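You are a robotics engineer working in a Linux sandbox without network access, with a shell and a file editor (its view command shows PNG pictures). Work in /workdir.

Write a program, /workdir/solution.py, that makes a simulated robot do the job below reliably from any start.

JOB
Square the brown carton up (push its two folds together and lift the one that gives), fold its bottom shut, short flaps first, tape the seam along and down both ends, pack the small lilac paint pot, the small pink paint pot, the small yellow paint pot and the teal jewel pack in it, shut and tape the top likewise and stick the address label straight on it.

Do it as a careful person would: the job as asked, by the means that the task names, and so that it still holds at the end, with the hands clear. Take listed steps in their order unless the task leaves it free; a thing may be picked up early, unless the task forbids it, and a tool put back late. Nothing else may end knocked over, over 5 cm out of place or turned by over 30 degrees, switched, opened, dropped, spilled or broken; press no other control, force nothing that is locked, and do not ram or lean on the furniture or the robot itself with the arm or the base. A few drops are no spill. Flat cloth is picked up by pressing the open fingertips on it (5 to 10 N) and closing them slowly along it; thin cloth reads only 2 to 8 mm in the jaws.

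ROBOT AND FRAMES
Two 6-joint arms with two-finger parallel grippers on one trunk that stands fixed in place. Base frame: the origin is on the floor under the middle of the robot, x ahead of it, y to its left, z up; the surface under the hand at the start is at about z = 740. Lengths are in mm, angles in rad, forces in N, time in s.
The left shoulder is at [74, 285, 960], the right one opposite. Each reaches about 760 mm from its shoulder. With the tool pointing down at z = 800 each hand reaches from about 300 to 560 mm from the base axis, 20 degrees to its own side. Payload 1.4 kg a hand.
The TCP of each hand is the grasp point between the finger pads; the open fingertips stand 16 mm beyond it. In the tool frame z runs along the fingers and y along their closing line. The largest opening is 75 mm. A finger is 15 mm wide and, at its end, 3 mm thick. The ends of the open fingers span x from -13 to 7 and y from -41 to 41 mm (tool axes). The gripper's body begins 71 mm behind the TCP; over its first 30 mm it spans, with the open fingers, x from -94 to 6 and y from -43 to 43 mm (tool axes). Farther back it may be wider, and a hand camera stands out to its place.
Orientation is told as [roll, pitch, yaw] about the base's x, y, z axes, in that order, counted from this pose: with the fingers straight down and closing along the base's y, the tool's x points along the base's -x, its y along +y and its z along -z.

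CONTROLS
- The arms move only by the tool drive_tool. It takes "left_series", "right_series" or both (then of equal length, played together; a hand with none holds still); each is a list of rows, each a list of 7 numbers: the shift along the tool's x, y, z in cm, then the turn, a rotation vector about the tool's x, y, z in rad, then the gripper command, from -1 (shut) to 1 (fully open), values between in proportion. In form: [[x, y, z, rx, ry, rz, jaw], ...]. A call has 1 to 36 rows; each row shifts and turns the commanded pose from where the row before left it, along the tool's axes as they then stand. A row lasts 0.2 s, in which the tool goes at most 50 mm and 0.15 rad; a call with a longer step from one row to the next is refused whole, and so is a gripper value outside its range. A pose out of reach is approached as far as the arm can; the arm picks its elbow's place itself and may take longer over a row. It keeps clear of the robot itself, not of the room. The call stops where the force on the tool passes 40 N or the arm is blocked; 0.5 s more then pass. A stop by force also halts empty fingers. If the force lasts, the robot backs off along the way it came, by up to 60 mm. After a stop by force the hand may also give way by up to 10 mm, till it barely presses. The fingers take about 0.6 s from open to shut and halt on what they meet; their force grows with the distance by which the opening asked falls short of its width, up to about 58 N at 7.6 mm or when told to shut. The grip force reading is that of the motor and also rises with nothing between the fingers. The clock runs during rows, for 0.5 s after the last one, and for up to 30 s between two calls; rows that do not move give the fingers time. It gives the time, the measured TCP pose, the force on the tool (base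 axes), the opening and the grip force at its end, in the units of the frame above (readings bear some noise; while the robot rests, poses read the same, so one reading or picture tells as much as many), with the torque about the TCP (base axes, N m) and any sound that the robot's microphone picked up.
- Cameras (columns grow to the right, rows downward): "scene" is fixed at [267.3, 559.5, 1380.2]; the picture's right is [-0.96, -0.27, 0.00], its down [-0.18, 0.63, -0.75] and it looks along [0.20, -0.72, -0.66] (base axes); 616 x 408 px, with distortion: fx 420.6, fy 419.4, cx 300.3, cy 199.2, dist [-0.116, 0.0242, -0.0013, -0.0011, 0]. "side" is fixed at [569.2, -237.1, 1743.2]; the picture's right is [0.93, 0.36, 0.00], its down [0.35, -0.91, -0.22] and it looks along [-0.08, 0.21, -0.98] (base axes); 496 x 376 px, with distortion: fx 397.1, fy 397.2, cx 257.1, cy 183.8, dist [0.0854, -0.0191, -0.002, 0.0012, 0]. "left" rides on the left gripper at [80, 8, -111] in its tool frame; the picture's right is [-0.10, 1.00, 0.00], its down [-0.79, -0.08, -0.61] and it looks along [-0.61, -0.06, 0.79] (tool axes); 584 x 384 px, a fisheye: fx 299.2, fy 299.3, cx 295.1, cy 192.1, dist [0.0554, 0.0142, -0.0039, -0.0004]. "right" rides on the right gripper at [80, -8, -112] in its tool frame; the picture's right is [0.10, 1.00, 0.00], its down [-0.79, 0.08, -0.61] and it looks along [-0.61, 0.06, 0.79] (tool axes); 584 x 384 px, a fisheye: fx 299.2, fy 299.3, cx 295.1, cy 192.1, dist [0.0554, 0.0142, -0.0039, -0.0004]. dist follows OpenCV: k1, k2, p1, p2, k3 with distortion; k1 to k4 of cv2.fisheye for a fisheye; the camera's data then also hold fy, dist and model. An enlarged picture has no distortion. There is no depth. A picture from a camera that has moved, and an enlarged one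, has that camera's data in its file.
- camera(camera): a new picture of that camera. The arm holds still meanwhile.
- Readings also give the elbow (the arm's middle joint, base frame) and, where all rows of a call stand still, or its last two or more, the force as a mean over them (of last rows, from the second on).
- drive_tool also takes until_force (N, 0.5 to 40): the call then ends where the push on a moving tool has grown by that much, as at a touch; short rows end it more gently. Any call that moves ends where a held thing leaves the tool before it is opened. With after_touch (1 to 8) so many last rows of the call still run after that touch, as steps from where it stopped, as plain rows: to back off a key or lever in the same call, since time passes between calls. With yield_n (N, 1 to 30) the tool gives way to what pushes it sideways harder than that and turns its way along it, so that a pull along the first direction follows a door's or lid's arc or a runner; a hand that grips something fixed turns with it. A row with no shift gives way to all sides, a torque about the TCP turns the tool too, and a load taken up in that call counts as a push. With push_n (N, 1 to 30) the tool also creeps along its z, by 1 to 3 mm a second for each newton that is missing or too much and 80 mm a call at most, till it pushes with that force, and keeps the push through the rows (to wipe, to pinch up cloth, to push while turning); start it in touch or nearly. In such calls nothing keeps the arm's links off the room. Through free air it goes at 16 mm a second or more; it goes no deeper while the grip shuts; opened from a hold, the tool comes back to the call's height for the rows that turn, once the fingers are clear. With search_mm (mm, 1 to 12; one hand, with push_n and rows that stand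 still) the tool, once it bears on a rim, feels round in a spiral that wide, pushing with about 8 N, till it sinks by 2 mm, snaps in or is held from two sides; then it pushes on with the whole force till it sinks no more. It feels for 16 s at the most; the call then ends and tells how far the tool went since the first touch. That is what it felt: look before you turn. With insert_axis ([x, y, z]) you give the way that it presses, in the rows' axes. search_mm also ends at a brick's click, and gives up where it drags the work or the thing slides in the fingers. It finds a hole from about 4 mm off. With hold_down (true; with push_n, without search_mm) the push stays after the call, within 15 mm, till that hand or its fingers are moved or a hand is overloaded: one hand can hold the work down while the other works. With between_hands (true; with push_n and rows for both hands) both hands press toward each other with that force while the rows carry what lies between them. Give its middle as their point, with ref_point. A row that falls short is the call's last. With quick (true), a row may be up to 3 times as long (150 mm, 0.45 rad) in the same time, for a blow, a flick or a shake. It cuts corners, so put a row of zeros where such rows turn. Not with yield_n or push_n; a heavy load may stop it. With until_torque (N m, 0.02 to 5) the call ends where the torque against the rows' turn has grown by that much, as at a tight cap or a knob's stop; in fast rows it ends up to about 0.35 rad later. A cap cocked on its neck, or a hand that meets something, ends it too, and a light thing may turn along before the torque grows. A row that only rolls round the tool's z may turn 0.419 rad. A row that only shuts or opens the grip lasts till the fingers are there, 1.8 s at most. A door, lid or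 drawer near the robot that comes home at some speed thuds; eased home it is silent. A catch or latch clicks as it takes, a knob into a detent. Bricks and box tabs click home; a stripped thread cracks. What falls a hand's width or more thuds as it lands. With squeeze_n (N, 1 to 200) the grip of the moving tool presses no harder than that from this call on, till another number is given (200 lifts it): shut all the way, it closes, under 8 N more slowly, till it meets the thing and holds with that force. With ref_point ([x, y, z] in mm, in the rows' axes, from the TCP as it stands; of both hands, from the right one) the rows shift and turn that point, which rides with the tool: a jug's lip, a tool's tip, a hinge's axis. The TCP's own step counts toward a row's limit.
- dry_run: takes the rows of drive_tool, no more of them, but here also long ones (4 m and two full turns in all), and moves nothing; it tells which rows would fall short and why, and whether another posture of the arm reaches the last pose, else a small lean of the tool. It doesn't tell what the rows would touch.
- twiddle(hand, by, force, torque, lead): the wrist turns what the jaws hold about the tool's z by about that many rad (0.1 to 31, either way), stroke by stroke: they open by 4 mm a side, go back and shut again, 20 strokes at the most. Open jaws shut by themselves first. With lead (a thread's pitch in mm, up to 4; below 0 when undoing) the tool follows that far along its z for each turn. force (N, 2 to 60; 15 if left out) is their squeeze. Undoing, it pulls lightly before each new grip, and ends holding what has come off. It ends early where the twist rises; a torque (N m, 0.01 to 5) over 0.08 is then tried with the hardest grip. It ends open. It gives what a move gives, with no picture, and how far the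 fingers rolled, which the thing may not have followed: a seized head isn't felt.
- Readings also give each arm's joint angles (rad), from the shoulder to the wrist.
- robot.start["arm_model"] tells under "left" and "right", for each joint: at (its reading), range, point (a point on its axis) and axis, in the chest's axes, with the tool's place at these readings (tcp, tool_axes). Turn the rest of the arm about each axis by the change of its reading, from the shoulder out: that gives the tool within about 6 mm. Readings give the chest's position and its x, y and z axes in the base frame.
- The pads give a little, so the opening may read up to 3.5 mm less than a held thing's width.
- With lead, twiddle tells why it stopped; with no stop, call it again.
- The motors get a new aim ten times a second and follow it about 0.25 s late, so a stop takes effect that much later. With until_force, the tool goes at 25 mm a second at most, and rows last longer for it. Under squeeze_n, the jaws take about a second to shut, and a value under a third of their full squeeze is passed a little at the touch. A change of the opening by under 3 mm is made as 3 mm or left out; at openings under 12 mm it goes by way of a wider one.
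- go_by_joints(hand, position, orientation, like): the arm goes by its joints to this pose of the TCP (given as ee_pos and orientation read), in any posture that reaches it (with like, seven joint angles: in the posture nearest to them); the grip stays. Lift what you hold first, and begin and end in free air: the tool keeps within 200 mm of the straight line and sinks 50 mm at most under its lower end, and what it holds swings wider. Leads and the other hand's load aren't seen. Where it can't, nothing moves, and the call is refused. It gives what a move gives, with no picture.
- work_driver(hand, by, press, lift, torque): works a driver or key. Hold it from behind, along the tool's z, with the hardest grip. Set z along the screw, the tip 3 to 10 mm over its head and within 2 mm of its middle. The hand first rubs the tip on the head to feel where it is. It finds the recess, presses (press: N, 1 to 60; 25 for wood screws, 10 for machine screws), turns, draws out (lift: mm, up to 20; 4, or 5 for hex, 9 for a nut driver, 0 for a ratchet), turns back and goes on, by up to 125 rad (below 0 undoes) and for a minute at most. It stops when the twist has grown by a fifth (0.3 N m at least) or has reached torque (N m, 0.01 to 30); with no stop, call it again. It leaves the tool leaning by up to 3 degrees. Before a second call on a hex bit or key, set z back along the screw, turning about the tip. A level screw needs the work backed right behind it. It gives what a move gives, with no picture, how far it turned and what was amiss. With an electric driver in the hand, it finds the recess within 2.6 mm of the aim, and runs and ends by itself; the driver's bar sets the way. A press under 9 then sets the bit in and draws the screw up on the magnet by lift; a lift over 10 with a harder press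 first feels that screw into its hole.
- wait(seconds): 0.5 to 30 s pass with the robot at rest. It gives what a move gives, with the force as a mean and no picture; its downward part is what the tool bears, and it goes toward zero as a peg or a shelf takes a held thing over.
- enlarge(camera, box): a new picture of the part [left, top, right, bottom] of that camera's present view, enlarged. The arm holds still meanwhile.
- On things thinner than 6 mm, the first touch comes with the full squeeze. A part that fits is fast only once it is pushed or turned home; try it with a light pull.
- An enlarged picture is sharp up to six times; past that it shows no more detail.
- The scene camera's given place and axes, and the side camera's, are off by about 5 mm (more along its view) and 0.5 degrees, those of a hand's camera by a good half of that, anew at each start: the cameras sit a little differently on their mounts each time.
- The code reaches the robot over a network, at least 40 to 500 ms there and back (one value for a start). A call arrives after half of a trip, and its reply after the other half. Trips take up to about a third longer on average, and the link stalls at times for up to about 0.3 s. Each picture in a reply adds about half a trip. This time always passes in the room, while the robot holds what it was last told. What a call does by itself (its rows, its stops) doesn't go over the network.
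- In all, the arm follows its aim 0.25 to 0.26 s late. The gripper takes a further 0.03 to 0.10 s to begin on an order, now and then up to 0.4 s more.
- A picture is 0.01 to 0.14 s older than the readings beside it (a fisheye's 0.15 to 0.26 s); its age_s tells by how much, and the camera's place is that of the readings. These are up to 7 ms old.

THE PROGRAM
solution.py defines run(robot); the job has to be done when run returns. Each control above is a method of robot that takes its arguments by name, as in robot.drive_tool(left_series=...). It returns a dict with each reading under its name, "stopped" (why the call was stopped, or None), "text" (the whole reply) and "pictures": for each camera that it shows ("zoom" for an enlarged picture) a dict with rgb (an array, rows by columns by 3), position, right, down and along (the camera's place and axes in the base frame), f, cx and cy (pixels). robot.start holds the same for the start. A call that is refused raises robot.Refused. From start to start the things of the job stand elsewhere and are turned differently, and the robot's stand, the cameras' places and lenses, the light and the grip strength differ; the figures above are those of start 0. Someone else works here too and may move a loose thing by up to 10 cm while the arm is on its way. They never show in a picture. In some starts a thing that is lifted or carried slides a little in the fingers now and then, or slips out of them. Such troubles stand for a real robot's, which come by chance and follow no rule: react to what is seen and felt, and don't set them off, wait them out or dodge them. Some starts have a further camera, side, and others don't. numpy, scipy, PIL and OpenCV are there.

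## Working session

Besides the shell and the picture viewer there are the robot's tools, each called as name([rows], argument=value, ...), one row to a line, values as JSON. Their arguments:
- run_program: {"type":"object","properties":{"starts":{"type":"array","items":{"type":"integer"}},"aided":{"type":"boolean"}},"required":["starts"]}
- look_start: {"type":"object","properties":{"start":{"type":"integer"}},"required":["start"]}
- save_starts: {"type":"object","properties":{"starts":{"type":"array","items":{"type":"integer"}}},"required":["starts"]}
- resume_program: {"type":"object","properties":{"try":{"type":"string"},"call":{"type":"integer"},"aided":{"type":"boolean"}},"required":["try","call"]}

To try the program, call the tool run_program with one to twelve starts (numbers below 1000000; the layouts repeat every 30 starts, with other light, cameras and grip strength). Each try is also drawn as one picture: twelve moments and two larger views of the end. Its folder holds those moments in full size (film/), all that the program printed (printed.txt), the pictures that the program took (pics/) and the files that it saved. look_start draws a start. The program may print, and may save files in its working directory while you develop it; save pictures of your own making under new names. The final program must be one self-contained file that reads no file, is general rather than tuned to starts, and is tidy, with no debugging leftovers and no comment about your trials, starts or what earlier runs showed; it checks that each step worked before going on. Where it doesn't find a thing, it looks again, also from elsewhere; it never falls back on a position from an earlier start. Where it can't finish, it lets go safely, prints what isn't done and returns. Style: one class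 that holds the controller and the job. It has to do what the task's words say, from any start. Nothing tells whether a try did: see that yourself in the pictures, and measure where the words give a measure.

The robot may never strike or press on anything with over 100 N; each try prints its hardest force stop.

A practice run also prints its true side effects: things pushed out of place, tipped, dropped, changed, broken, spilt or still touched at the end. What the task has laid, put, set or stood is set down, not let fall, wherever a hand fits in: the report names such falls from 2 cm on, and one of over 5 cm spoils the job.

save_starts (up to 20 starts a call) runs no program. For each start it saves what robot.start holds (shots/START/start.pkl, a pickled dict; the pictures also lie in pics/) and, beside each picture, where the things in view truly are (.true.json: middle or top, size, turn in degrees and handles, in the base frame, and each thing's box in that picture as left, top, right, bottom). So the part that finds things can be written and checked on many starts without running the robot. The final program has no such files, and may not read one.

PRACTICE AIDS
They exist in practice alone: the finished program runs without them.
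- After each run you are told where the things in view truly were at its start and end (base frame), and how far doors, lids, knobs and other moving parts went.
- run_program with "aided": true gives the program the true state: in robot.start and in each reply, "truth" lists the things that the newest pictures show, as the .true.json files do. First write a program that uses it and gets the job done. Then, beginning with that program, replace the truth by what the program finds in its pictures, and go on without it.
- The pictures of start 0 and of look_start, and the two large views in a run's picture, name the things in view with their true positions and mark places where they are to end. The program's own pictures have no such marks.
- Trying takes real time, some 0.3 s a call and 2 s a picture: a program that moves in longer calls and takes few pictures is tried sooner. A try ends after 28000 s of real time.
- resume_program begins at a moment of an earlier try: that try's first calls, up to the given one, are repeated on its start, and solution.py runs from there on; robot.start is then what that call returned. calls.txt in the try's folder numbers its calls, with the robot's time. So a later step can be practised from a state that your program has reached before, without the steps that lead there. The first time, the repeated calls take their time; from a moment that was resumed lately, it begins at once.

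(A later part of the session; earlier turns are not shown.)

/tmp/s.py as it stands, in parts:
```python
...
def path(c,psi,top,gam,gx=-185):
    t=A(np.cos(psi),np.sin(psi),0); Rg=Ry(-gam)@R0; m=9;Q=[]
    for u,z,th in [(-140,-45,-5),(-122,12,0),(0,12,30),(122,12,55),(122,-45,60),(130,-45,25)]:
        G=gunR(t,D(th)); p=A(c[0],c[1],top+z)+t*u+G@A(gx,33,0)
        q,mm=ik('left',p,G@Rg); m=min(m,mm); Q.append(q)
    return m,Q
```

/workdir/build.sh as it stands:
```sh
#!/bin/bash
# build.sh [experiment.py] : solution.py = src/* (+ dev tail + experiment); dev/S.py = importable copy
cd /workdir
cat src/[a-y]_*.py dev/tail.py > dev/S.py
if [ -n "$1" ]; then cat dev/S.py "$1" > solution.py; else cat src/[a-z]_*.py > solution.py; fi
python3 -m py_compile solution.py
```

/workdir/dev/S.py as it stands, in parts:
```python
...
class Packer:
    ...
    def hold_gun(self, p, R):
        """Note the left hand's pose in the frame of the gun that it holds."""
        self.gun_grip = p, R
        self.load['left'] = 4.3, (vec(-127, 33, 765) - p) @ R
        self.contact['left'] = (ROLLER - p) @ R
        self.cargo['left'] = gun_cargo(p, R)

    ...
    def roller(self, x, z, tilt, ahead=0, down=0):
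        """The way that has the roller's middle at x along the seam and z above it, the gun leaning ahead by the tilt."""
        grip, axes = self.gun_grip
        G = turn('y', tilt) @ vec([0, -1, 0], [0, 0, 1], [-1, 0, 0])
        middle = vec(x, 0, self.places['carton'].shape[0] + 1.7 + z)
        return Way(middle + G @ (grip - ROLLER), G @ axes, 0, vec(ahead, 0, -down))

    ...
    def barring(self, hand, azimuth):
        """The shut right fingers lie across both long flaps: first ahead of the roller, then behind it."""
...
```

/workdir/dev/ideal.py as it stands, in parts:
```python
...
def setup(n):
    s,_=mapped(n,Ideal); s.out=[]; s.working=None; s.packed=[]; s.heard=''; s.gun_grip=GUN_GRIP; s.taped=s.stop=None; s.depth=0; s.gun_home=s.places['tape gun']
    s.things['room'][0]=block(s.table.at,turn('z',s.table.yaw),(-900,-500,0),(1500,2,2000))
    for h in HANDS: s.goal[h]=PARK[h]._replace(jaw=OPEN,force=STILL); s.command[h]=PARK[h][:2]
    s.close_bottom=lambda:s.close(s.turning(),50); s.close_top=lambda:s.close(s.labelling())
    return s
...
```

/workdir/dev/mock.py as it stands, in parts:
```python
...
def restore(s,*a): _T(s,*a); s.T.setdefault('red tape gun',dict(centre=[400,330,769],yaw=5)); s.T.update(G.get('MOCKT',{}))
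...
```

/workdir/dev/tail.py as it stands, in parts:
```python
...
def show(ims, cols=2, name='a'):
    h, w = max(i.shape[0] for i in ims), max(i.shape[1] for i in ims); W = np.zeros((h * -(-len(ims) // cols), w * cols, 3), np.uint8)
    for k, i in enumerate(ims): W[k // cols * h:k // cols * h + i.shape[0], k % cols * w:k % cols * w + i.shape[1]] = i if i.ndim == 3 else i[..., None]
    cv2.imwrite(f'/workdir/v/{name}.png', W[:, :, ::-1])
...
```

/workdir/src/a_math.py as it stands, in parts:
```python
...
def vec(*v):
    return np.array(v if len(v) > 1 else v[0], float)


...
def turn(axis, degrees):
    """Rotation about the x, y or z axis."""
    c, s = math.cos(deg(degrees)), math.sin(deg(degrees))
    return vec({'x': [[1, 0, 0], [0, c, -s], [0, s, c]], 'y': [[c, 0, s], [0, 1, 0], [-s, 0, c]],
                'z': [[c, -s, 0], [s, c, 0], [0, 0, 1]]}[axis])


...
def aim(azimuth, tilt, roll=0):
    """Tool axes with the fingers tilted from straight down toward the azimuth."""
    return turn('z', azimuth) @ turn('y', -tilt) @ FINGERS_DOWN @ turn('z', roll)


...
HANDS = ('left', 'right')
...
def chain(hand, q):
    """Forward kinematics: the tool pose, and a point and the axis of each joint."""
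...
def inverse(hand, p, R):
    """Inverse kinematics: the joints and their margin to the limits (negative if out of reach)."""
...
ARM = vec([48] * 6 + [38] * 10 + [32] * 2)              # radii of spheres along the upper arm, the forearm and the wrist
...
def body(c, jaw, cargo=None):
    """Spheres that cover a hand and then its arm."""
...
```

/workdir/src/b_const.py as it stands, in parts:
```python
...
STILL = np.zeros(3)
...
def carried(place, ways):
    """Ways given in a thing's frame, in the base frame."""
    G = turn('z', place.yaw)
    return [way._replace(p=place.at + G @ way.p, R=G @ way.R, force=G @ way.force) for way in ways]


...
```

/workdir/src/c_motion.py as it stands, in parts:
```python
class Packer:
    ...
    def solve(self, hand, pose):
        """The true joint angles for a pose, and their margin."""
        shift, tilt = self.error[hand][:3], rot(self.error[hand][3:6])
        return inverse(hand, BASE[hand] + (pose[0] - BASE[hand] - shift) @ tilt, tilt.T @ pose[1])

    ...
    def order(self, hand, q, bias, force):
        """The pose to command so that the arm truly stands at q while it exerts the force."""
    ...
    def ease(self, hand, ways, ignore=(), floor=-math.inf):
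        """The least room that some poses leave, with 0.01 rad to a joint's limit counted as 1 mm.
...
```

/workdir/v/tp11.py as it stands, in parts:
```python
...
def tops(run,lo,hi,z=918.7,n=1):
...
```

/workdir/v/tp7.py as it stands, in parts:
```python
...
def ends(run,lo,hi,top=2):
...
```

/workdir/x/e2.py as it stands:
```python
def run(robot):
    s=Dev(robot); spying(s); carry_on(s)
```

```bash
cd /workdir; cat dev/lg.sh; grep -E 'roll|!!|tape_seam|saw carton|grip|saved|note' runs/092_start5/log.txt | sed 's/  */ /g' | cut -c1-140 | head -150
```

```text
#!/bin/bash
# lg.sh run_start [from-line-regex] [width] : compact log
sed -n "/${2:-saved mapped}/,\$p" /workdir/runs/$1/log.txt | grep -v "^  File\|^    *[~^]\+$" | sed 's/\. / /g; s/\.\]/]/g; s/\[ */[/g; s/  */ /g; s/\.0\b//g' | cut -c1-${3:-130}
#803 t1503 >>> tape_seam 0 6
#807 grip [-198.8 31.3 759.2] turned [-0. 5.6 0.2] centre err [ 0.8 2.3 -1.6]
#811 saw carton (397 21 27°) [843. 88. 50. 82. 48. 85.] m0.92 err [0.2 3. ] 0.1°
#818 roll [-143. -58. 18.] at [-146. 11. -68.] lean 19 
#821 roll [-126. -58. 8. 6.5] at [-127. -8. -57.] lean 8 rip
#822 roll [-126. -26. 13. 6.5] at [-126. -2. -29.] lean 13 snap, rip
#823 roll [-126. -20. 16. 6.5] at [-126. -0. -23.] lean 16 
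#824 roll [-126. -15. 18. 6.5] at [-126. 1. -20.] lean 18 rip
#825 roll [-107. 16. 14. 0.5] at [-101. -3. 17.] lean 13 
#826 roll [-50. 12. 12. 0.5 12. ] at [-59. -1. 11.] lean 13 rip, rip
#828 roll [-8. 12. 22. 0.5 12. ] at [-6. -1. 12.] lean 21 rip, rip
#829 roll [34. 12. 36. 0.5 12. ] at [36. -2. 13.] lean 35 rip
#830 roll [76. 12. 46. 0.5 12. ] at [80. -1. 13.] lean 44 rip, rip
#832 roll [92. 12. 46. 0.5 9. ] at [92. 1. 13.] lean 45 
#833 roll [96. 12. 46. 0.5 9. ] at [95. 1. 13.] lean 45 rip
#834 roll [100. 12. 46. 0.5 9. ] at [100. 1. 13.] lean 45 
#835 roll [135. -13. 58.] at [136. 2. -11.] lean 57 
#838 roll [125. -13. 58. -6.5] at [123. -1. -16.] lean 60 rip
#839 roll [125. -36. 58. -6.5] at [123. -2. -19.] lean 60 rip
#840 roll [125. -70. 58. -6.5] at [123. -2. -54.] lean 60 rip, snap, rip
#841 note: None heard: snap
!! tape pass failed: the tape does not stick all along
#846 t1607 >>> tape_seam -6 8
#849 grip [-199.5 31.8 760. ] turned [-0. 6.3 0.4] centre err [ 0.1 1. -1.4]
#853 saw carton (397 21 27°) [843. 88. 84. 89. 85. 88.] m0.84
#860 roll [-143. -58. 18.] at [-147. 13. -69.] lean 19 
#863 roll [-126. -58. 8. 7.5] at [-124. -7. -59.] lean 8 rip
#864 roll [-126. -26. 13. 7.5] at [-121. -4. -28.] lean 12 snap, rip
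#865 roll [-126. -20. 16. 7.5] at [-121. -2. -21.] lean 15 
#866 roll [-126. -15. 18. 7.5] at [-121. -0. -18.] lean 17 rip
#867 roll [-107. 16. 14. 0.5] at [-100. -2. 17.] lean 13 
#868 roll [-50. 12. 12. 0.5 12. ] at [-57. -1. 10.] lean 13 rip, rip
#870 roll [-8. 12. 22. 0.5 12. ] at [-7. -1. 11.] lean 21 rip, rip
#871 roll [34. 12. 36. 0.5 12. ] at [37. -1. 12.] lean 34 rip, rip
#872 roll [76. 12. 46. 0.5 12. ] at [77. -1. 12.] lean 45 rip
#874 roll [92. 12. 46. 0.5 9. ] at [93. 2. 12.] lean 45 rip
#875 roll [96. 12. 46. 0.5 9. ] at [95. 2. 12.] lean 45 
#876 roll [100. 12. 46. 0.5 9. ] at [99. 2. 12.] lean 45 
#877 roll [135. -13. 58.] at [136. 2. -11.] lean 57 
#880 roll [125. -13. 58. -7.5] at [122. -0. -17.] lean 60 rip
#881 roll [125. -36. 58. -7.5] at [121. -1. -19.] lean 60 rip
#882 roll [125. -70. 58. -7.5] at [121. -2. -52.] lean 61 rip, snap, rip
#883 note: None heard: snap
!! tape pass failed: the tape does not stick all along
#888 t1707 >>> tape_seam 7 8
#891 grip [-199.5 31.8 760.1] turned [-0. 6.4 0.4] centre err [ 0.7 0.4 -1.6]
#895 saw carton (400 22 27°) [843. 88. 86. 87. 87. 84.] m0.85
#902 roll [-143. -58. 18.] at [-145. 12. -71.] lean 18 
#905 roll [-126. -58. 8. 7.5] at [-124. -4. -62.] lean 8 rip
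#906 roll [-126. -26. 13. 7.5] at [-123. -6. -28.] lean 12 snap, rip
#907 roll [-126. -20. 16. 7.5] at [-123. -3. -21.] lean 15 rip
#908 roll [-107. 16. 14. 0.5] at [-101. -2. 17.] lean 13 
#909 roll [-50. 12. 12. 0.5 12. ] at [-55. -1. 11.] lean 12 rip, rip
#911 roll [-8. 12. 22. 0.5 12. ] at [-7. -2. 12.] lean 21 rip, rip
#912 roll [34. 12. 36. 0.5 12. ] at [39. -2. 12.] lean 34 rip, rip
#913 roll [76. 12. 46. 0.5 12. ] at [79. -1. 13.] lean 44 rip
#915 roll [92. 12. 46. 0.5 9. ] at [91. 1. 12.] lean 45 
#916 roll [96. 12. 46. 0.5 9. ] at [93. 2. 13.] lean 45 
#917 roll [100. 12. 46. 0.5 9. ] at [98. 3. 13.] lean 45 
#918 roll [135. -13. 58.] at [135. 1. -12.] lean 57 
#921 roll [125. -13. 58. -7.5] at [122. 0. -17.] lean 60 
#922 roll [125. -36. 58. -7.5] at [121. -1. -21.] lean 60 
#923 roll [125. -70. 58. -7.5] at [121. -2. -54.] lean 61 snap, rip, snap, rip
#924 note: None heard: snap
!! tape pass failed: the tape does not stick all along
#929 t1805 >>> tape_seam -12 8
#932 grip [-200.1 32.1 759.2] turned [-0. 7.1 0.5] centre err [ 0.5 1.1 -1.3]
#936 saw carton (402 23 27°) [843. 88. 82. 88. 86. 82.] m0.85
#943 roll [-143. -58. 18.] at [-148. 15. -74.] lean 19 
#946 roll [-126. -58. 8. 8.] at [-123. -4. -64.] lean 8 
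#947 roll [-126. -26. 13. 8.] at [-116. -7. -27.] lean 11 rip
#948 roll [-126. -20. 16. 8.] at [-116. -4. -22.] lean 14 
#949 roll [-126. -15. 18. 8.] at [-116. -2. -17.] lean 16 rip
#950 roll [-107. 16. 14. 0.5] at [-101. -2. 16.] lean 13 
#951 roll [-50. 12. 12. 0.5 12. ] at [-59. -0. 11.] lean 14 rip, rip
#953 roll [-8. 12. 22. 0.5 12. ] at [-6. -1. 11.] lean 21 rip, rip
#954 roll [34. 12. 36. 0.5 12. ] at [39. -1. 11.] lean 34 rip
#955 roll [76. 12. 46. 0.5 12. ] at [79. -2. 12.] lean 44 rip
#957 roll [92. 12. 46. 0.5 9. ] at [94. 2. 12.] lean 45 rip
#958 roll [96. 12. 46. 0.5 9. ] at [95. 1. 12.] lean 45 
#959 roll [100. 12. 46. 0.5 9. ] at [99. 1. 12.] lean 45 
#960 roll [135. -13. 58.] at [136. 2. -13.] lean 57 rip
#963 roll [125. -13. 58. -8.] at [130. -1. -18.] lean 59 rip
#964 roll [125. -36. 58. -8.] at [129. -3. -18.] lean 59 
#965 roll [125. -70. 58. -8.] at [130. -4. -51.] lean 60 rip, snap, rip
!! tape pass failed: the tape does not stick all along
#971 t1905 >>> tape_seam 13 8
#974 grip [-200.4 31.7 759.9] turned [-0. 7.9 0.8] centre err [ 0.7 1.1 -2.3]
#978 saw carton (409 23 28°) [843. 88. 85. 89. 86. 83.] m0.84
#985 roll [-143. -58. 18.] at [-149. 22. -83.] lean 20 
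#988 roll [-126. -58. 8. 8.] at [-124. 5. -74.] lean 8 
#989 roll [-126. -26. 13. 8.] at [-103. -15. -23.] lean 9 rip, snap, rip
#990 roll [-126. -20. 16. 8.] at [-103. -11. -14.] lean 12 rip
#991 roll [-107. 16. 14. 0.5] at [-101. 2. 15.] lean 13 
#992 note: None heard: snap
#992 roll [-50. 12. 12. 0.5 12. ] at [-118. 73. -59.] lean 23 snap
!! tape pass failed: the tape does not stick all along
!! TROUBLE shut and tape the top Trouble('the tape does not stick') [('close', 2122), ('tape', 2112)]
#1017 t2006 >>> tape_seam 0 6
#1020 grip [-201. 30.2 757.3] turned [-0. 5.3 0.6] centre err [-0.2 1.3 -2. ]
#1024 saw carton (428 29 30°) [843. 87. 83. 84. 89. 83.] m0.88
#1025 note: None right hand out of reach, approached as far as the arm can: row 2 (row 2: the arm would meet the other arm; short by 9.0 mm 
#1027 note: None right hand out of reach, approached as far as the arm can: row 1 (row 1: the arm would meet the other arm; short by 6.0 mm 
#1031 roll [-143. -58. 18.] at [-145. 7. -70.] lean 19 
#1034 roll [-126. -58. 8. 6.5] at [-68. -7. -47.] lean -0 
#1035 roll [-126. -26. 13. 6.5] at [-56. -11. -9.] lean 3 
!! tape pass failed: the tape does not take
#1041 t2054 >>> tape_seam -6 8
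#1044 grip [-200.9 30.2 757.7] turned [-0. 4.9 0.5] centre err [-0.4 0.5 -3. ]
#1048 saw carton (487 71 34°) [843. 88. 47. 81. 46. 85.] m0.72
#1052 saw carton (486 70 34°) [843. 87. 46. 80. 46. 84.] m0.67
#1055 note: None the right forearm leant on something, up to 6 N
#1059 roll [-143. -58. 18.] at [-146. 4. -68.] lean 19 
#1062 roll [-126. -58. 8. 7.5] at [-125. -9. -53.] lean 8 rip
#1063 roll [-126. -26. 13. 7.5] at [-124. -3. -25.] lean 12 snap, rip
#1064 roll [-126. -20. 16. 7.5] at [-124. -0. -19.] lean 15 rip
#1065 roll [-107. 16. 14. 0.5] at [-101. -0. 13.] lean 13 
#1066 roll [-50. 12. 12. 0.5 12. ] at [-50. -3. 12.] lean 11 rip, rip
#1068 roll [-8. 12. 22. 0.5 12. ] at [-2. -2. 13.] lean 20 rip
#1069 roll [34. 12. 36. 0.5 12. ] at [40. -2. 14.] lean 34 rip, rip
#1070 roll [76. 12. 46. 0.5 12. ] at [81. 0. 14.] lean 44 rip, rip
#1072 roll [92. 12. 46. 0.5 9. ] at [95. 1. 14.] lean 45 rip
#1073 roll [96. 12. 46. 0.5 9. ] at [96. 1. 14.] lean 45 
#1074 roll [100. 12. 46. 0.5 9. ] at [101. 1. 14.] lean 45 
#1075 roll [135. -13. 58.] at [138. 3. -11.] lean 56 
#1078 roll [125. -13. 58. -7.5] at [122. 4. -21.] lean 60 rip
#1079 roll [125. -36. 58. -7.5] at [122. 3. -22.] lean 60 
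#1080 roll [125. -70. 58. -7.5] at [122. -3. -49.] lean 59 rip
#1081 roll [132. -70. 25. -7.5] at [127. -3. -53.] lean 28 snap, rip
#1082 note: None heard: snap
#1096 saw carton (487 71 34°) [843. 88. 84. 83. 84. 89.] m0.86
== saved shut top at call 1096 t 2191.2
#1102 saw carton (487 71 34°) [843. 87. 88. 85. 88. 89.] m0.86
#1111 saw carton (400 18 26°) [843. 88. 85. 85. 85. 88.] m0.85
#1132 saw carton (399 18 26°) [843. 88. 83. 79. 83. 88.] m0.74
#1145 saw carton (399 18 26°) [843. 88. 86. 78. 84. 88.] m0.87
== saved stick on at call 1149 t 2299.5
== saved put back at call 1182 t 2355.3
```

```bash
cd /workdir/v; export OMP_NUM_THREADS=1; python3 -c "from tp11 import *; show(tops('092_start5',841,853,844.7,1)+tops('092_start5',1150,1300,844.7,1)+ends('092_start5',1150,1300,1),2)"; cd ..; sed -n 1,175p src/c_motion.py
```

```text
class Packer:
    """The controller and the job."""

    def __init__(self, robot):
        self.robot = robot
        self.reply = robot.start
        self.fixed = [name for name in robot.start['pictures'] if name not in HANDS]
        self.error = {name: np.zeros(18 if name in HANDS else 6) for name in (*HANDS, *self.fixed)}
        self.mount, self.clear, self.command, self.goal, self.bias = {}, {}, {}, {}, {}
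        self.load = dict.fromkeys(HANDS)
        self.contact = dict.fromkeys(HANDS, 10 * UP)
        self.cargo = dict.fromkeys(HANDS)
        self.places, self.things, self.packed, self.heard = {}, {}, [], ''
        self.gun_grip, self.gun_home, self.gun_rest = GUN_GRIP, None, None
        self.table = self.held = self.hold = self.label_azimuth = None
        self.seam, self.stop, self.steer, self.taped = None, None, 0, None
        self.effort = 1.1
        for hand in HANDS:
            p, R = self.reading(hand)
            view = make_view(hand, robot.start['pictures'][hand])
            self.mount[hand] = (view.at - p) @ R, R.T @ view.R
            self.goal[hand] = Way(jaw=OPEN)
            self.adopt(hand)

    # ------------------------------------------------------------ motion

    def call(self, control, **arguments):
        reply = getattr(self.robot, control)(**arguments)
        if 'left_ee_pos' in reply:
            self.reply = reply
            self.heard += ''.join(line for line in reply['text'].splitlines() if line.startswith('heard'))
        return reply

    def reading(self, hand):
        angles = Rotation.from_euler('xyz', self.reply[hand + '_orientation'])
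        return vec(self.reply[hand + '_ee_pos']), angles.as_matrix() @ FINGERS_DOWN

    def width(self, hand):
        return self.reply[hand + '_width']

    def joints(self, hand):
        """The joints as read, and the torques that they bear."""
        q = inverse(hand, *self.reading(hand))[0]
        beyond = inverse(hand, *self.command[hand])[0] - q
        return q, own_weight(chain(hand, q)) + GAIN * (beyond - np.clip(beyond, -FRICTION, FRICTION) * .7)

    @staticmethod
    def deviation(error, torque):
        """True joint angles less those read."""
        return error[6:12] - FLEX * torque - PLAY * np.tanh(torque / GAIN / .01)

    def true_pose(self, hand, joints, error):
        p, R = chain(hand, joints[0] + self.deviation(error, joints[1]))[:2]
        return BASE[hand] + error[:3] + rot(error[3:6]) @ (p - BASE[hand]), rot(error[3:6]) @ R

    def pose(self, hand):
        return self.true_pose(hand, self.joints(hand), self.error[hand])

    def solve(self, hand, pose):
        """The true joint angles for a pose, and their margin."""
        shift, tilt = self.error[hand][:3], rot(self.error[hand][3:6])
        return inverse(hand, BASE[hand] + (pose[0] - BASE[hand] - shift) @ tilt, tilt.T @ pose[1])

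    def adopt(self, hand, known=True):
        """Take the place where a hand stands as its goal; unless it is known to be so, command it first."""
        self.command[hand] = self.reading(hand)
        if not known:
            with contextlib.suppress(self.robot.Refused):
                self.call('go_by_joints', hand=hand, position=self.reply[hand + '_ee_pos'],
                          orientation=self.reply[hand + '_orientation'])
        self.bias[hand] = np.zeros(6)
        self.goal[hand] = Way(*self.pose(hand), self.goal[hand].jaw, np.zeros(3))

    def order(self, hand, q, bias, force):
        """The pose to command so that the arm truly stands at q while it exerts the force."""
        c = chain(hand, q)
        torque = joint_torque(c, c.p + c.R @ self.contact[hand], force)
        if self.load[hand]:
            weight, centre = self.load[hand]
            torque = torque + joint_torque(c, c.p + c.R @ centre, weight * UP)
        q = q + bias + torque / GAIN - self.deviation(self.error[hand], own_weight(c) + torque)
        return chain(hand, np.clip(q, Q_MIN + .004, Q_MAX - .004))[:2]

    @staticmethod
    def between(hand, a, b, count, by_joints=False):
        """So many even steps from pose a to pose b."""
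        shares = np.arange(1, count + 1) / count
        if by_joints:
            qa, qb = inverse(hand, *a[:2])[0], inverse(hand, *b[:2])[0]
            return [chain(hand, qa + (qb - qa) * s)[:2] for s in shares[:-1]] + [tuple(b[:2])]
        w = rot_vector(a[1].T @ b[1])
        return [(a[0] + (b[0] - a[0]) * s, a[1] @ rot(w * s)) for s in shares]

    @staticmethod
    def stride(a, b, step, swing):
        return max(norm(b[0] - a[0]) / step, norm(rot_vector(a[1].T @ b[1])) / swing)

    def move(self, left=None, right=None, step=25, swing=.1, by_joints=False, hold=0, **options):
        """Lead the hands together through their waypoints; returns why they stopped, if they did."""
        routes = {h: w if isinstance(w, list) else [w] for h, w in zip(HANDS, (left, right)) if w is not None}
        paths = {h: [self.goal[h]] for h in routes}
        for i in range(max(map(len, routes.values()))):
            ends = {h: Way(*(old if new is None else new
                             for new, old in zip(Way(*route[min(i, len(route) - 1)]), paths[h][-1])))
                    for h, route in routes.items()}
            count = max(1, *(math.ceil(norm(ends[h].force - paths[h][-1].force) / 3) for h in routes))
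            while True:
                legs = {h: self.between(h, paths[h][-1], ends[h], count, by_joints) for h in routes}
                excess = max(self.stride(a, b, step, swing)
                             for h in routes for a, b in zip([paths[h][-1]] + legs[h], legs[h]))
                if excess <= 1.001:
                    break
                count = max(count + 1, int(count * excess))
            for h in routes:
                forces = np.linspace(paths[h][-1].force, ends[h].force, count + 1)[1:]
                paths[h] += [Way(*pose, ends[h].jaw, force) for pose, force in zip(legs[h], forces)]
        plans = {}
        for h, path in paths.items():
            path += [path[-1]] * hold
            solved = [self.solve(h, way) for way in path]
            if min(margin for _, margin in solved[1:]) < min(solved[0][1], 0) - .06:
                raise Trouble(f'a pose is out of the {h} arm\'s reach')
            bias, plans[h] = self.bias[h], []
            for (before, _), (q, _), way in zip(solved, solved[1:], path[1:]):
                bias = np.clip(bias + 4 * (q - before), np.minimum(bias, -FRICTION), np.maximum(bias, FRICTION))
                plans[h].append((self.order(h, q, bias, way.force), way, bias))
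        return self.play(plans, **options)

    def play(self, plans, **options):
        """Send planned commands as rows, in as many calls as they take."""
        rows, states = {h: [] for h in plans}, {h: [] for h in plans}
        now = dict(self.command)
        for steps in zip(*plans.values()):
            count = 1 + int(max(self.stride(now[h], step[0], 49, .147) for h, step in zip(plans, steps)))
            for h, (command, way, bias) in zip(plans, steps):
                for pose in self.between(h, now[h], command, count):
                    p, R = now[h]
                    rows[h].append(np.r_[(pose[0] - p) @ R / 10, rot_vector(R.T @ pose[1]),
                                         np.clip(2 * way.jaw / OPEN - 1, -1, 1)].tolist())
                    states[h].append((pose, way, bias))
                    now[h] = pose
        for first in range(0, len(rows[h]), 36):
            reply = self.call('drive_tool', **{h + '_series': rows[h][first:first + 36] for h in plans}, **options)
            for h in plans:
                self.command[h], self.goal[h], self.bias[h] = states[h][first:first + 36][-1]
            known = 'commanded pose is now' in reply['text']
            if reply['stopped'] or known or 'out of reach' in reply['text']:
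                for h in plans:
                    self.adopt(h, known)
                return reply['stopped'] or 'ended early'
        return None

    def settle(self, *hands, tolerance=1.5, tries=2):
        """Work off what friction leaves between free hands and their goals."""
        for _ in range(tries):
            plans = {}
            for h in hands:
                way, pose = self.goal[h], self.pose(h)
                if self.stride(pose, way, tolerance, .012) > 1:
                    q, bias = self.solve(h, way)[0], self.bias[h]
                    lack = q - self.solve(h, pose)[0]
                    bias = bias + np.clip(3 * lack, np.minimum(-FRICTION - bias, lack), np.maximum(FRICTION - bias, lack))
                    bias = np.clip(bias, -4 * FRICTION, 4 * FRICTION)
                    plans[h] = [(self.order(h, q, bias, way.force), way, bias)] * 2
            if not plans:
                return
            self.play(plans)

    def swing_to(self, left=None, right=None, hold=0):
        return self.move(left, right, step=45, swing=.14, by_joints=True, hold=hold)

    def spheres(self, hand, q, way=Way(), true=True):
        """Spheres that cover an arm in a posture: as it truly stands, or as its controller takes it to."""
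        jaw, error = self.goal[hand].jaw if way.jaw is None else way.jaw, self.error[hand]
        if not true:
```

View /workdir/v/a.png

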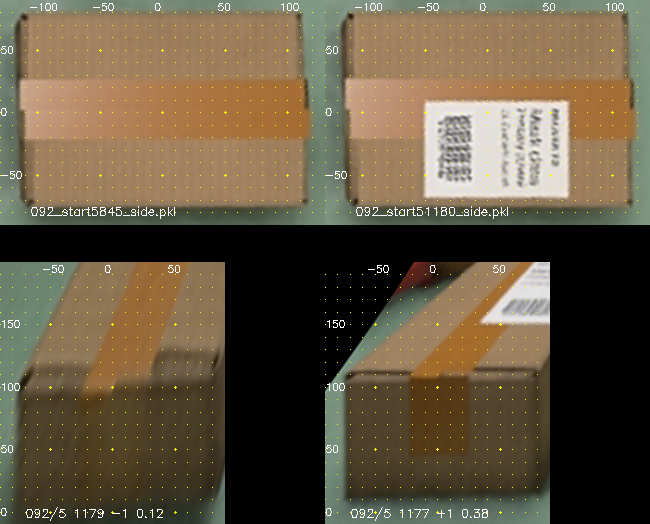

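```bash
cd /workdir; cat src/f_plan.py; sed -n '/def position/,$p' src/g_goods.py
```

```text
    # ------------------------------------------------------------ planning
    # A recipe gives, for a hand and a style, some legs: lists of ways in the frame of the thing worked on.
    # A task holds a recipe and the styles to choose from for each hand that takes part.

    def styled(self, hand, place, recipe, styles, ignore, floor=-math.inf):
        """The legs of the first style that leaves a hand ample room, or else of the best, and that room."""
        best = None
        for style in styles:
            legs = [carried(place, leg) for leg in recipe(hand, *style)]
            value = self.ease(hand, sum(legs, []), ignore, floor)
            if value > floor:
                best, floor = legs, value
            if floor >= AMPLE:
                break
        return best, floor

    def rehearse(self, name, place, tasks, ignore=(), floor=-math.inf):
        """The least room that some tasks leave with the thing at that place, and the spheres that the arms pass."""
        least, passed = math.inf, [NOTHING]
        for task in tasks:
            for h, (recipe, styles) in task.items():
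                legs, value = self.styled(h, place, recipe, styles, (name, 'table', *HANDS, *ignore), floor)
                if legs is None:
                    return floor, None
                least = min(least, value)
                passed += [self.spheres(h, self.solve(h, way)[0], way) for way in sum(legs, [])]
        return least, np.vstack(passed)

    @staticmethod
    def on_the_way(name, start, end, sweep, count=5):
        """The blocks of a thing at some places between two; at the last it also sweeps so far ahead."""
        change = np.r_[(end.at - start.at)[:2], end.yaw - start.yaw, np.zeros(len(start.shape))]
        way = [blocks_of(name, nudged(start, change * share)) for share in np.linspace(0, 1, count + int(abs(change[2]) / 25))]
        return way[:-1] + [way[-1] + blocks_of(name, end._replace(at=end.at + sweep * heading(end.yaw))) * (sweep > 0)]

    def in_the_way(self, passed, blocks):
        """Those of the goods that stand in the way of some spheres and blocks, the nearest first."""
        names = [name for name in GOODS if name in self.things and
                 min(room(passed, self.things[name]).min(), room(shell(self.things[name]), blocks).min(initial=99)) < 10]
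        return sorted(names, key=lambda name: norm(self.middle(name) - BASE['right']))

    def footing(self, place, feet):
        """How far the points on which a thing has to rest lie inside the table's edges."""
        return self.inset(place.at + feet @ turn('z', place.yaw).T).min()

    def passage(self, name, end, fixtures, feet):
        """The room that a thing has on its way to a place, and its first stop: that place, or one clear of an obstacle."""
        def room_between(a, b):
            first, *rest = (room(shell(blocks), fixtures) for blocks in self.on_the_way(name, a, b, 0, 8))
            return AMPLE + 2 * (np.min(rest, 0) - np.minimum(first, 9)).min()

        now = self.places[name]
        best = room_between(now, end), end
        for shift in np.vstack([ring(45, count=8), ring(85, count=8)]):
            stop = now._replace(at=now.at + vec(*shift, 0))
            if best[0] < AMPLE - 6 and self.footing(stop, feet) > -10 and room_between(now, stop) > AMPLE - 2:
                best = max(best, (min(AMPLE, room_between(stop, end)) - 4, stop), key=lambda way: way[0])
        return best

    def choose_station(self, name, ideal, swings, tasks, feet, sweep, bonus, reach=150):
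        """A place near the ideal one at which a thing stands firm and the tasks can be done, and the first stop on the way."""
        now = self.places[name]
        fixtures = [CHEST] + [b for other, blocks in self.things.items() if other not in (name, *GOODS) for b in blocks]
        steps = np.arange(-reach, reach + 1, 25)
        wishes = [(math.hypot(x, y, 3 * swing), now._replace(at=ideal.at + vec(x, y, 0), yaw=ideal.yaw + swing))
                  for x, y, swing in itertools.product(steps, steps, swings) if math.hypot(x, y) <= reach]
        if min(swings) - 8 < now.yaw - ideal.yaw < max(swings) + 8:
            wishes.append((math.hypot(norm(now.at - ideal.at), 3 * (now.yaw - ideal.yaw)) - bonus, now))
        best, least = None, 600
        for cost, place in sorted(wishes, key=lambda wish: wish[0]):
            floor = AMPLE - (least - cost) / 15
            value = min(AMPLE, self.footing(place, feet))
            if value > floor:
                way = self.on_the_way(name, now, place, sweep)
                value = min(value, room(shell(way[-1]), fixtures).min() + 5)
            if value > floor:
                left, passed = self.rehearse(name, place, tasks, GOODS, floor)
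                value = min(value, left)
            if value > floor:
                left, stop = self.passage(name, place, fixtures, feet)
                cost += 15 * (AMPLE - min(value, left)) + 50 * len(self.in_the_way(passed, sum(way, [])))
                if cost < least:
                    best, least = (place, stop), cost
        if best is None:
            raise Trouble(f'there is no room on the table to work on the {name}')
        return best

    def approach(self, name, task, ignore=()):
        """Take the hands to the start of a task and look again from there; returns each hand's legs."""
        for _ in range(4):
            place, plan = self.places[name], {}
            for h, (recipe, choice) in task.items():
                plan[h], value = self.styled(h, place, recipe, choice, (name, 'table', *HANDS, *ignore))
                if value < -15:
                    raise Trouble(f'the {h} hand cannot get at the {name}')
            for h in HANDS:
                if h not in task and self.cargo[h] is None:
                    self.stand_by(h)
            self.travel(hold=4, **{h: legs[0][0] for h, legs in plan.items()})
            now = self.track(self.pictures_of(self.middle(name)), name)
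            if now is None:
                now = self.inspect(name, [h for h in HANDS if self.cargo[h] is None])
                if norm(now.at - place.at) < 8 and abs(now.yaw - place.yaw) < 4:
                    self.travel(**{h: legs[0][0] for h, legs in plan.items()})
            self.note(name, now)
            if norm(now.at - place.at) < 8 and abs(now.yaw - place.yaw) < 4:
                return self.moved_along(plan, place, now)
        raise Trouble(f'the {name} does not stay put')

    @staticmethod
    def moved_along(plan, old, new):
        change = Place(new.at - turn('z', new.yaw - old.yaw) @ old.at, new.yaw - old.yaw)
        return {h: [carried(change, leg) for leg in legs] for h, legs in plan.items()}

    def follow(self, plan, leg, hands=HANDS, **options):
        """Play one leg of a plan."""
        return self.move(**{h: legs[leg] for h, legs in plan.items() if h in hands}, **options)

    def position(self, name, mover, ideal, swings, tasks, feet, sweep=0):
        """Clear a place at which some tasks can be done, and have the mover bring a thing there."""
        for bonus in (70, 100, 130, 180, 250):
            station, stop = self.choose_station(name, ideal, swings, tasks, feet, sweep, bonus)
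            way = self.on_the_way(name, self.places[name], stop, 0, 9) + self.on_the_way(name, stop, station, sweep, 9)
            self.make_room(self.rehearse(name, station, tasks, GOODS)[1], sum(way, []))
            if station is self.places[name]:
                return
            mover(stop)
```

```bash
cd /workdir; sed -n '175,300p' src/c_motion.py; grep -n "#10[23][0-9]" runs/092_start5/log.txt | sed 's/  */ /g' | cut -c1-330 | head -12; sed -n 1,60p dev/ideal.py | cut -c1-220
```

```text
        if not true:
            return body(chain(hand, q - error[6:12]), jaw)
        spheres = body(chain(hand, q), jaw, self.cargo[hand] if way.cargo is None else way.cargo)
        spheres[:, :3] = BASE[hand] + error[:3] + (spheres[:, :3] - BASE[hand]) @ rot(error[3:6]).T
        return spheres

    def gaps(self, hand, q, way, ignore=()):
        """Room (mm) that a posture leaves to the table, the chest, its own upper arm, the other arm and each thing."""
        def to_robot(spheres, true):
            tool, arm = np.split(spheres, [-len(ARM)])
            theirs = None if other in ignore else self.spheres(other, self.solve(other, self.goal[other])[0], true=true)
            return vec(clearance(spheres, CHEST).min() + 3 + 5 * true, min(clearance(tool, SHOULDER[hand]).min() + 8, apart(tool, arm[:6])),
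                       math.inf if theirs is None else apart(spheres, theirs) - 8)

        other, own = HANDS[hand == 'left'], self.spheres(hand, q, way)
        robot = to_robot(own, True)
        if robot.min() < 45:
            robot = np.minimum(robot, to_robot(self.spheres(hand, q, way, False), False))
        heights = own[:, 2] - own[:, 3] - TABLE
        if 'table' in ignore:
            heights[:2 * len(FINGER)] += 28
            heights[2 * len(FINGER) + len(PALM):-len(ARM)] += 28
        return np.r_[heights.min(), robot, room(own, [b for name, blocks in self.things.items() if name not in ignore for b in blocks])]

    def ease(self, hand, ways, ignore=(), floor=-math.inf):
        """The least room that some poses leave, with 0.01 rad to a joint's limit counted as 1 mm.

        It is not worked out in full once it falls to the floor.
        """
        least, postures = math.inf, []
        for way in ways:
            q, margin = self.solve(hand, way)
            least = min(least, 100 * margin - 100 * (margin < 0))
            postures.append(q)
            if least <= floor:
                return least
        for q, way in zip(postures, ways):
            least = min(least, self.gaps(hand, q, way, ignore).min())
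            if least <= floor:
                break
        return least

    def route(self, hand, way, shyness=.1):
        """Waypoints that lead a hand to a pose round everything known; it draws away from what its ends are close to."""
        now = self.goal[hand]
        wide = Way(jaw=max(now.jaw, way.jaw or 0))
        start, end = self.solve(hand, now)[0], self.solve(hand, way)[0]
        ends = [(q, self.gaps(hand, q, wide) - 3) for q in (start, end)]

        def span(a, b):
            return abs((b - a) * vec(400, 400, 400, 240, 200, 160)).max()

        def fits(q):
            need = np.min([gaps + shyness * max(span(q, at) - 25, 0) for at, gaps in ends], 0)
            return (self.gaps(hand, q, wide) >= np.minimum(need, 22)).all()

        def free(a, b):
            return all(fits(a + (b - a) * share) for share in (np.arange(2 + span(a, b) // 12) * .618 + .5) % 1)

        def pose_of(q):
            return Way(*self.true_pose(hand, (q, np.zeros(6)), np.r_[self.error[hand][:6], np.zeros(6)]), way.jaw)

        if free(start, end):
            return [way]
        rng = np.random.default_rng(0)
        seen = [start], [end]
        for k in range(400 if shyness else 1500):
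            middle = (start, end, (start + end) / 2)[k % 3]
            q = np.clip(middle + rng.normal(size=6) * min(.15 + k / 300, .9) + vec(0, -.2, 0, 0, 0, 0), Q_MIN + .1, Q_MAX - .1)
            if not fits(q) or norm(self.solve(hand, pose_of(q))[0] - q) > .1:
                continue
            for side in (0, 1):
                if free(seen[side][0], q):
                    for mate in sorted(seen[1 - side], key=lambda m: norm(m - q) + norm(m - seen[1 - side][0]))[:4]:
                        if free(q, mate):
                            vias = (mate, q) if side else (q, mate)
                            return [pose_of(via) for via in vias if via is not start and via is not end] + [way]
                    seen[side].append(q)
        if shyness:
            return self.route(hand, way, 0)
        raise Trouble(f'the {hand} arm finds no way round the things on the table')

    def travel(self, hold=0, **ways):
        """Take one hand after the other to its pose, first the one whose pose is freer of the other arm."""
        leeway = {hand: self.gaps(hand, self.solve(hand, way)[0], way)[3] for hand, way in ways.items()}
        order = sorted(ways, key=leeway.get, reverse=True)
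        if leeway[order[0]] < 12 and len(order) > 1:
            self.stand_by(order[1])
        for hand in order:
            for shyness in (.1, .3, .5):
                if not self.swing_to(**{hand: self.route(hand, ways[hand], shyness)}, hold=hold):
                    break
            else:
                raise Trouble(f'the {hand} arm is held up on its way')

    def stand_by(self, hand):
        if self.stride(self.goal[hand], PARK[hand], 20, .2) > 1:
            self.travel(**{hand: PARK[hand]._replace(jaw=OPEN if self.cargo[hand] is None else 0)})

    def grip(self, hand, jaw, **options):
        return self.move(**{hand: Way(jaw=jaw)}, hold=4, **options)

    def begin(self):
        """Make the commanded poses known, then clear the table's view."""
        for h in HANDS:
            self.adopt(h, False)
        self.swing_to(**PARK)

140:#1020 grip [-201. 30.2 757.3] turned [-0. 5.3 0.6] centre err [-0.2 1.3 -2. ]
141:#1024 saw carton (428 29 30°) [843. 87. 83. 84. 89. 83.] m0.88
142:#1024 T: bt=90 ft=90 lt=94 rt=90 None 90
143:#1025 note: None right hand out of reach, approached as far as the arm can: row 2 (row 2: the arm would meet the other arm; short by 9.0 mm and 0.0 rad)
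144:#1026 leg 1 r err [0. 0. 0.] F [-2. -2. -0.] w0 ended early
145:#1027 note: None right hand out of reach, approached as far as the arm can: row 1 (row 1: the arm would meet the other arm; short by 6.0 mm and 0.0 rad)
146:#1028 leg 2 r err [0. 0. 0.] F [-0. 0. -0.] w0 ended early
147:#1031 roll [-143. -58. 18.] at [-145. 7. -70.] lean 19 
148:#1034 roll [-126. -58. 8. 6.5] at [-68. -7. -47.] lean -0 
149:#1035 roll [-126. -26. 13. 6.5] at [-56. -11. -9.] lean 3 
"""python3 ../dev/ideal.py [layouts] [-v] : the whole job with an ideal robot; reports reach and clearance problems"""
from see1 import *
import see1, io
def _fit(views,model,place,spread,reach=None):
    f=sys._getframe(1).f_code.co_name
    return place._replace(match=0 if f=='peel' else 1-.01*(len(place.shape)==6 and (place.shape[2]==5)+(place.shape[4]==5))-(len(place.shape)==2 and place.shape[0]!=0)*.1)
import S as SS
SS.fit=_fit
class Ideal(Dev):
    verbose=None; t=0
    def call(s,control,**k):
        s.t+=k.get('seconds',.3); s.reply=dict(s.reply,t=s.t); return s.reply
    def pose(s,h): return s.goal[h][:2]
    def width(s,h): return s.goal[h].jaw or (21.8 if h=='left' else 43)
    def look(s,n): return make_view(n,s.robot.start['pictures'][n])
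    def track(s,v,name): return s.places[name]._replace(doubt=None)
    def settle(s,*h,**k): s.t+=1.2
    def save(s,name=''): pass
    def play(s,plans,**k):
        st=[f.name for f in traceback.extract_stack() if f.filename.endswith('S.py') and f.name not in('move','g','_follow','follow','swing_to','attempt')]
        leg=[f.frame.f_locals['leg'] for f in __import__('inspect').stack(0) if f.function=='_follow']
        free='travel' in st or 'convey' in st; worst={}
        for steps in zip(*plans.values()):
            for h,(c,w,b) in zip(plans,steps): s.command[h],s.goal[h],s.bias[h]=c,w,b
            for h,(c,w,b) in zip(plans,steps):
                q,m=s.solve(h,w); names=['table','chest','shoulder','arm']+[n for n,bs in s.things.items() for _ in bs]; g=s.gaps(h,q,Way(),() if free else ('table',))
                qc=inverse(h,*c)[0]; cb=body(chain(h,qc),w.jaw); o=HANDS[h=='left']; ob=body(chain(o,inverse(o,*s.command[o])[0]),s.goal[o].jaw)
                for n,v in list(zip(names,g))+[('margin',100*m+2),('cmdchest',clearance(cb,CHEST).min()+8),('cmdarm',(spatial.distance.cdist(cb[:,:3],ob[:,:3])-cb[:,3:]-ob[:,3]).min())]:
                    if v<0 and (free or n not in (s.working,'blank','carton') and not(n=='table' and s.cargo[h] is not None)) and v<worst.get((h,n),0): worst[h,n]=v
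        worst={k:v for k,v in worst.items() if v<{'blank':-8,'arm':-17}.get(k[1],-3) or k[1] in('margin','cmdarm','cmdchest')}
        if worst: s.out.append(f' !{[n for n in st if n not in ("travel","approach","position")][-1]}{leg or ""} '+' '.join(f'{h[0]}:{n}{v:.0f}' for (h,n),v in worst.items()))
        s.t+=.2*len(next(iter(plans.values())))+.8; s.heard+='rip'+'snap'*(getattr(s,'stop',None) is not None and tuple(s.stop[:3])==(132,-70,25)); s.reply=dict(s.reply,t=s.t)
    def approach(s,name,*a,**k): s.working=name; return super().approach(name,*a,**k)
    def choose_station(s,name,*a,**k):
        t=time.process_time(); r=Packer.choose_station(s,name,*a,**k); f=[x.name for x in traceback.extract_stack() if x.name not in('g','position','set_up','choose_station')][-1]
        v=s.rehearse(name,r[0],a[2],GOODS)[0]
        if r[0] is not s.places[name] or v<8 or time.process_time()-t>4: s.out.append(f'{f[-5:]}{brief(r[0])}{min(v,14):.0f}'+('' if r[1] is r[0] else ' via'+brief(r[1]))+('' if r[0] is not s.places[name] else ' stay')+(
        return r
    def stage(s,st):
        r=Packer.stage(s,st); s.out.append('%.1f'%r[0]) if r[0]<1 else 0; return r
    def tell_apart(s,st):
        s.forget('blank'); s.note('carton',st['carton']); [s.watch(h,s.middle('carton'),400) for h in HANDS]; return 'carton'
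    def feel_gun(s): s.hold_gun(vec(-199,33.7,759.5),aim(180,3))
    def relocate(s,name,*a): p=s.places[name]; r=super().relocate(name,*a); s.out.append('reloc '+name.split()[0]+'(%d %d>%d %d)'%(*p.at[:2],*s.places[name].at[:2])); return r
STEPS=[('erect',),('close_bottom',),('flip',),('pack',),('close_top',),('stick_label',),('return_gun',)]
def setup(n):
    s,_=mapped(n,Ideal); s.out=[]; s.working=None; s.packed=[]; s.heard=''; s.gun_grip=GUN_GRIP; s.taped=s.stop=None; s.depth=0; s.gun_home=s.places['tape gun']
    s.things['room'][0]=block(s.table.at,turn('z',s.table.yaw),(-900,-500,0),(1500,2,2000))
    for h in HANDS: s.goal[h]=PARK[h]._replace(jaw=OPEN,force=STILL); s.command[h]=PARK[h][:2]
    s.close_bottom=lambda:s.close(s.turning(),50); s.close_top=lambda:s.close(s.labelling())
    return s
def job(n):
    s=setup(n); t0=time.process_time()
    for step in STEPS:
        try: getattr(s,step[0])(*step[1:])
        except Exception as e:
            s.out.append(f'FAILED {step[0]} {e!r} '+str([(f.name,f.lineno) for f in traceback.extract_tb(e.__traceback__) if f.name!='g'][-4:])); break
    return f'== {n}: sim {s.t:.0f} cpu {time.process_time()-t0:.0f}: '+'; '.join(k for k,_ in itertools.groupby(s.out)).replace(';   !','\n   !')
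if __name__=='__main__':
    ns=[int(a) for a in sys.argv[1:] if a.isdigit()] or LAYS
```

```bash
cd /workdir; ./build.sh x/e2.py; cd v; cat > g1.py <<'EOF'
import sys; sys.path.insert(0,'../dev')
from ideal import *
s=setup(5); s.restore('092_start5',1096); s.working=None; s.out=[]
s.hold_gun(vec(-199,32,759.5),aim(180,0)@turn('y',0)); s.hold_gun(vec(-199,32,759.5), turn('y',5.6)@aim(180,0))
def cgap(l,r):
    B=[]
    for h,w in (('left',l),('right',r)):
        q=s.solve(h,w)[0]; c=s.order(h,q,np.zeros(6),STILL if w.force is None else w.force); B.append(body(chain(h,inverse(h,*c)[0]),0))
    d=spatial.distance.cdist(B[0][:,:3],B[1][:,:3])-B[0][:,3:]-B[1][:,3]; i,j=np.unravel_index(d.argmin(),d.shape); return d.min(),i-len(B[0]),j-len(B[1])
def table(c,az):
    c=s.places['carton']._replace(at=vec(c[0],c[1],0),yaw=c[2]); s.places['carton']=c
    bar=[carried(c,l) for l in s.barring('right',az)]; ro=lambda *a: carried(c,[s.roller(*a)])[0]
    pairs=[(ro(-160,75,0),bar[0][0]),(ro(-160,75,0),bar[1][0]),(ro(-160,75,0),bar[2][-1]),(ro(-150,21,20),bar[2][-1]),(ro(-143,-50,18),bar[2][-1]),(ro(-126,-50,9,6.5),bar[2][-1]),(ro(-50,12,12,.5,12),bar[2][-1]),(ro(-50,12,12,.5,12),bar[3][1]),(ro(-8,12,22,.5,12),bar[3][2]),(ro(76,12,46,.5,12),bar[3][2]),(ro(76,12,46,.5,12),bar[4][1]),(ro(76,12,46,.5,12),bar[4][2]),(ro(132,-60,25,-6.5),bar[4][2]),(ro(154,50,30),bar[4][2])]
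    return ' '.join('%4.0f'%cgap(*p)[0] for p in pairs)+'  ease %.0f'%s.ease('right',sum(bar,[]),('carton','table',*HANDS))
for c in ((397,21,27),(428,29,30),(400,20,16),(400,20,40),(370,20,28),(400,-30,28),(400,60,28),(450,0,28)):
    for az in (73,64,81): print(c,az,table(c,az))
print(len(ARM)); print(cgap(carried(s.places['carton'],[s.roller(-160,75,0)])[0],carried(s.places['carton'],s.barring('right',73)[1])[0]))
EOF
OMP_NUM_THREADS=1 python3 g1.py
```

```text
(397, 21, 27) 73   70   72   97   99   82   99  113   55   94  179  154  208  178  273  ease 3
(397, 21, 27) 64   66   69   89   96   79   99  117   47   90  178  151  217  187  286  ease 17
(397, 21, 27) 81   72   74  101   99   81   95  106   63  112  154  158  200  171  265  ease -158
(428, 29, 30) 73   59   65  101  107   81  104  112   54   93  180  154  207  177  275  ease 3
(428, 29, 30) 64   56   62   93  106   81  107  118   46   89  178  150  216  185  287  ease 12
(428, 29, 30) 81   69   73  109  106   76   95   98   61  111  170  160  203  173  273  ease -192
(400, 20, 16) 73  105  108  124  117  104  121  129   62   94  177  155  220  188  289  ease 17
(400, 20, 16) 64  100  103  115  113   99  119  130   55   90  178  152  232  200  305  ease 7
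(400, 20, 16) 81  110  111  131  120  106  121  126   69   97  166  157  209  179  275  ease 7
(400, 20, 40) 73   28   32   67   78   49   60   84   47  117  177  161  207  178  273  ease -198
(400, 20, 40) 64   22   27   61   81   56   72   99   40   88  182  151  206  178  270  ease -129
(400, 20, 40) 81   99  113  150  145  107  107   97   81  124  177  164  193  168  263  ease -215
(370, 20, 28) 73   71   72   93   93   79   90  111   54   95  179  155  206  178  269  ease 3
(370, 20, 28) 64   66   68   85   90   76   90  114   46   91  179  152  216  186  282  ease 12
(370, 20, 28) 81   72   74   96   94   80   88  105   62  109  157  158  199  171  260  ease -161
(400, -30, 28) 73   42   45   69   75   60   75   94   52   99  176  155  200  170  265  ease -162
(400, -30, 28) 64   41   42   64   73   59   78  100   43   90  180  151  207  176  273  ease 4
(400, -30, 28) 81   46   48   93   75   59   67   85   55  142  158  167  197  164  261  ease -207
(400, 60, 28) 73   82   86  115  117   95  115  126   57   94  178  154  214  184  281  ease 8
(400, 60, 28) 64   77   83  106  114   93  114  129   50   90  178  152  225  194  295  ease 20
(400, 60, 28) 81   85   89  121  118   95  113  120   65   96  168  157  205  176  270  ease -112
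(450, 0, 28) 73   52   60   97  104   76  104  106   53   91  181  154  205  174  275  ease -134
(450, 0, 28) 64   50   56   89  103   77  107  113   45   89  178  150  213  181  285  ease 8
(450, 0, 28) 81   71   75  119  105   70   93   90   59  112  174  164  203  175  275  ease -200
18
(np.float64(59.53403068446656), np.int64(-79), np.int64(-10))
```

```bash
cd /workdir; grep -n -E "^(102[3-8]|23[4-9]) " runs/092_start5/calls.txt | cut -c1-200 | head; head -5 runs/092_start5/calls.txt | cut -c1-200; sed 's/  */ /g' runs/089*/log.txt | cut -c1-230 | tail -32; grep -n -A22 "^def body" src/*.py | cut -d- -f3- | cut -c1-170; grep -n -B1 -A8 "^ARM\b" src/*.py | cut -c1-200
```

```text
234:234 513.6 s camera
235:235 514.3 s camera
236:236 515.0 s camera
237:237 515.8 s camera
238:238 517.8 s drive_tool
239:239 518.3 s camera
1023:1023 2022.2 s camera
1024:1024 2023.0 s camera
1025:1025 2024.8 s drive_tool
1026:1026 2025.9 s go_by_joints
1 1.1 s go_by_joints
2 2.3 s go_by_joints
3 5.7 s drive_tool
4 6.3 s camera
5 7.0 s camera
resumed /workdir/runs/081_start24/log.txt 293
-160 75 0 0 first bad side [] every row is in reach
-150 21 0 0 first bad side [] every row is in reach
-145 -20 0 0 first bad side -20 
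-140 -60 0 0 first bad side -15 
-160 -60 0 0 first bad side -15 
-160 -20 0 0 first bad side -20 
-150 21 12 0 first bad side [] 
-145 -20 12 0 first bad side -25 
-140 -60 12 0 first bad side -25 
-145 -20 24 0 first bad side [] 
-140 -60 24 0 first bad side [] 
-126 -60 0 4 first bad side -25 
-126 -60 0 7 first bad side -60 
-126 -60 0 10 first bad side [] 
-126 -10 0 7 first bad side [] 
-126 -60 12 7 first bad side [] 
-126 -10 12 7 first bad side [] 
-104 12 10 0.5 first bad side [] 
-50 12 10 0.5 first bad side [] 
src/a_math.py:162:def body(c, jaw, cargo=None):
    """Spheres that cover a hand and then its arm."""
    hand = gripper(jaw, cargo)
    o, axis = c.origins, np.cross(c.origins[4] - c.origins[3], c.axes[3]) / 74
    share = np.arange(8)[:, None] / 7
    arm = np.vstack([o[1] + (o[2] - o[1]) * share[:6], o[2] + (o[3] - o[2]) * share,
                     (o[3] + o[4]) / 2 + axis * 20, o[4], o[4] + axis * 45, o[4] + axis * 70])
    return np.vstack([np.c_[c.p + hand[:, :3] @ c.R.T, hand[:, 3]], np.c_[arm, ARM]])


def apart(some, others):
    """How far two sets of spheres keep off each other."""
    return (spatial.distance.cdist(some[:, :3], others[:, :3]) - some[:, 3:] - others[:, 3]).min()


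Block = namedtuple('Block', 'centre R half')


def block(origin, R, low, high):
    return Block(origin + R @ (vec(low) + vec(high)) / 2, R, (vec(high) - vec(low)) / 2)


def clearance(spheres, thing):
src/a_math.py-152-                  beads(6, (0, 0, -122), (70, 0, -122), gap=10), beads(16, (86, -6, -123), (86, 6, -123))])
src/a_math.py:153:ARM = vec([48] * 6 + [38] * 10 + [32] * 2)              # radii of spheres along the upper arm, the forearm and the wrist
src/a_math.py-154-
src/a_math.py-155-
src/a_math.py-156-def gripper(jaw, cargo=None):
src/a_math.py-157-    """Spheres that cover a hand with what it holds, in tool axes."""
src/a_math.py-158-    finger = FINGER + vec(0, jaw / 2, 0, 0)
src/a_math.py-159-    return np.vstack([finger, finger * vec(1, -1, 1, 1), PALM] + ([] if cargo is None else [cargo]))
src/a_math.py-160-
src/a_math.py-161-
```

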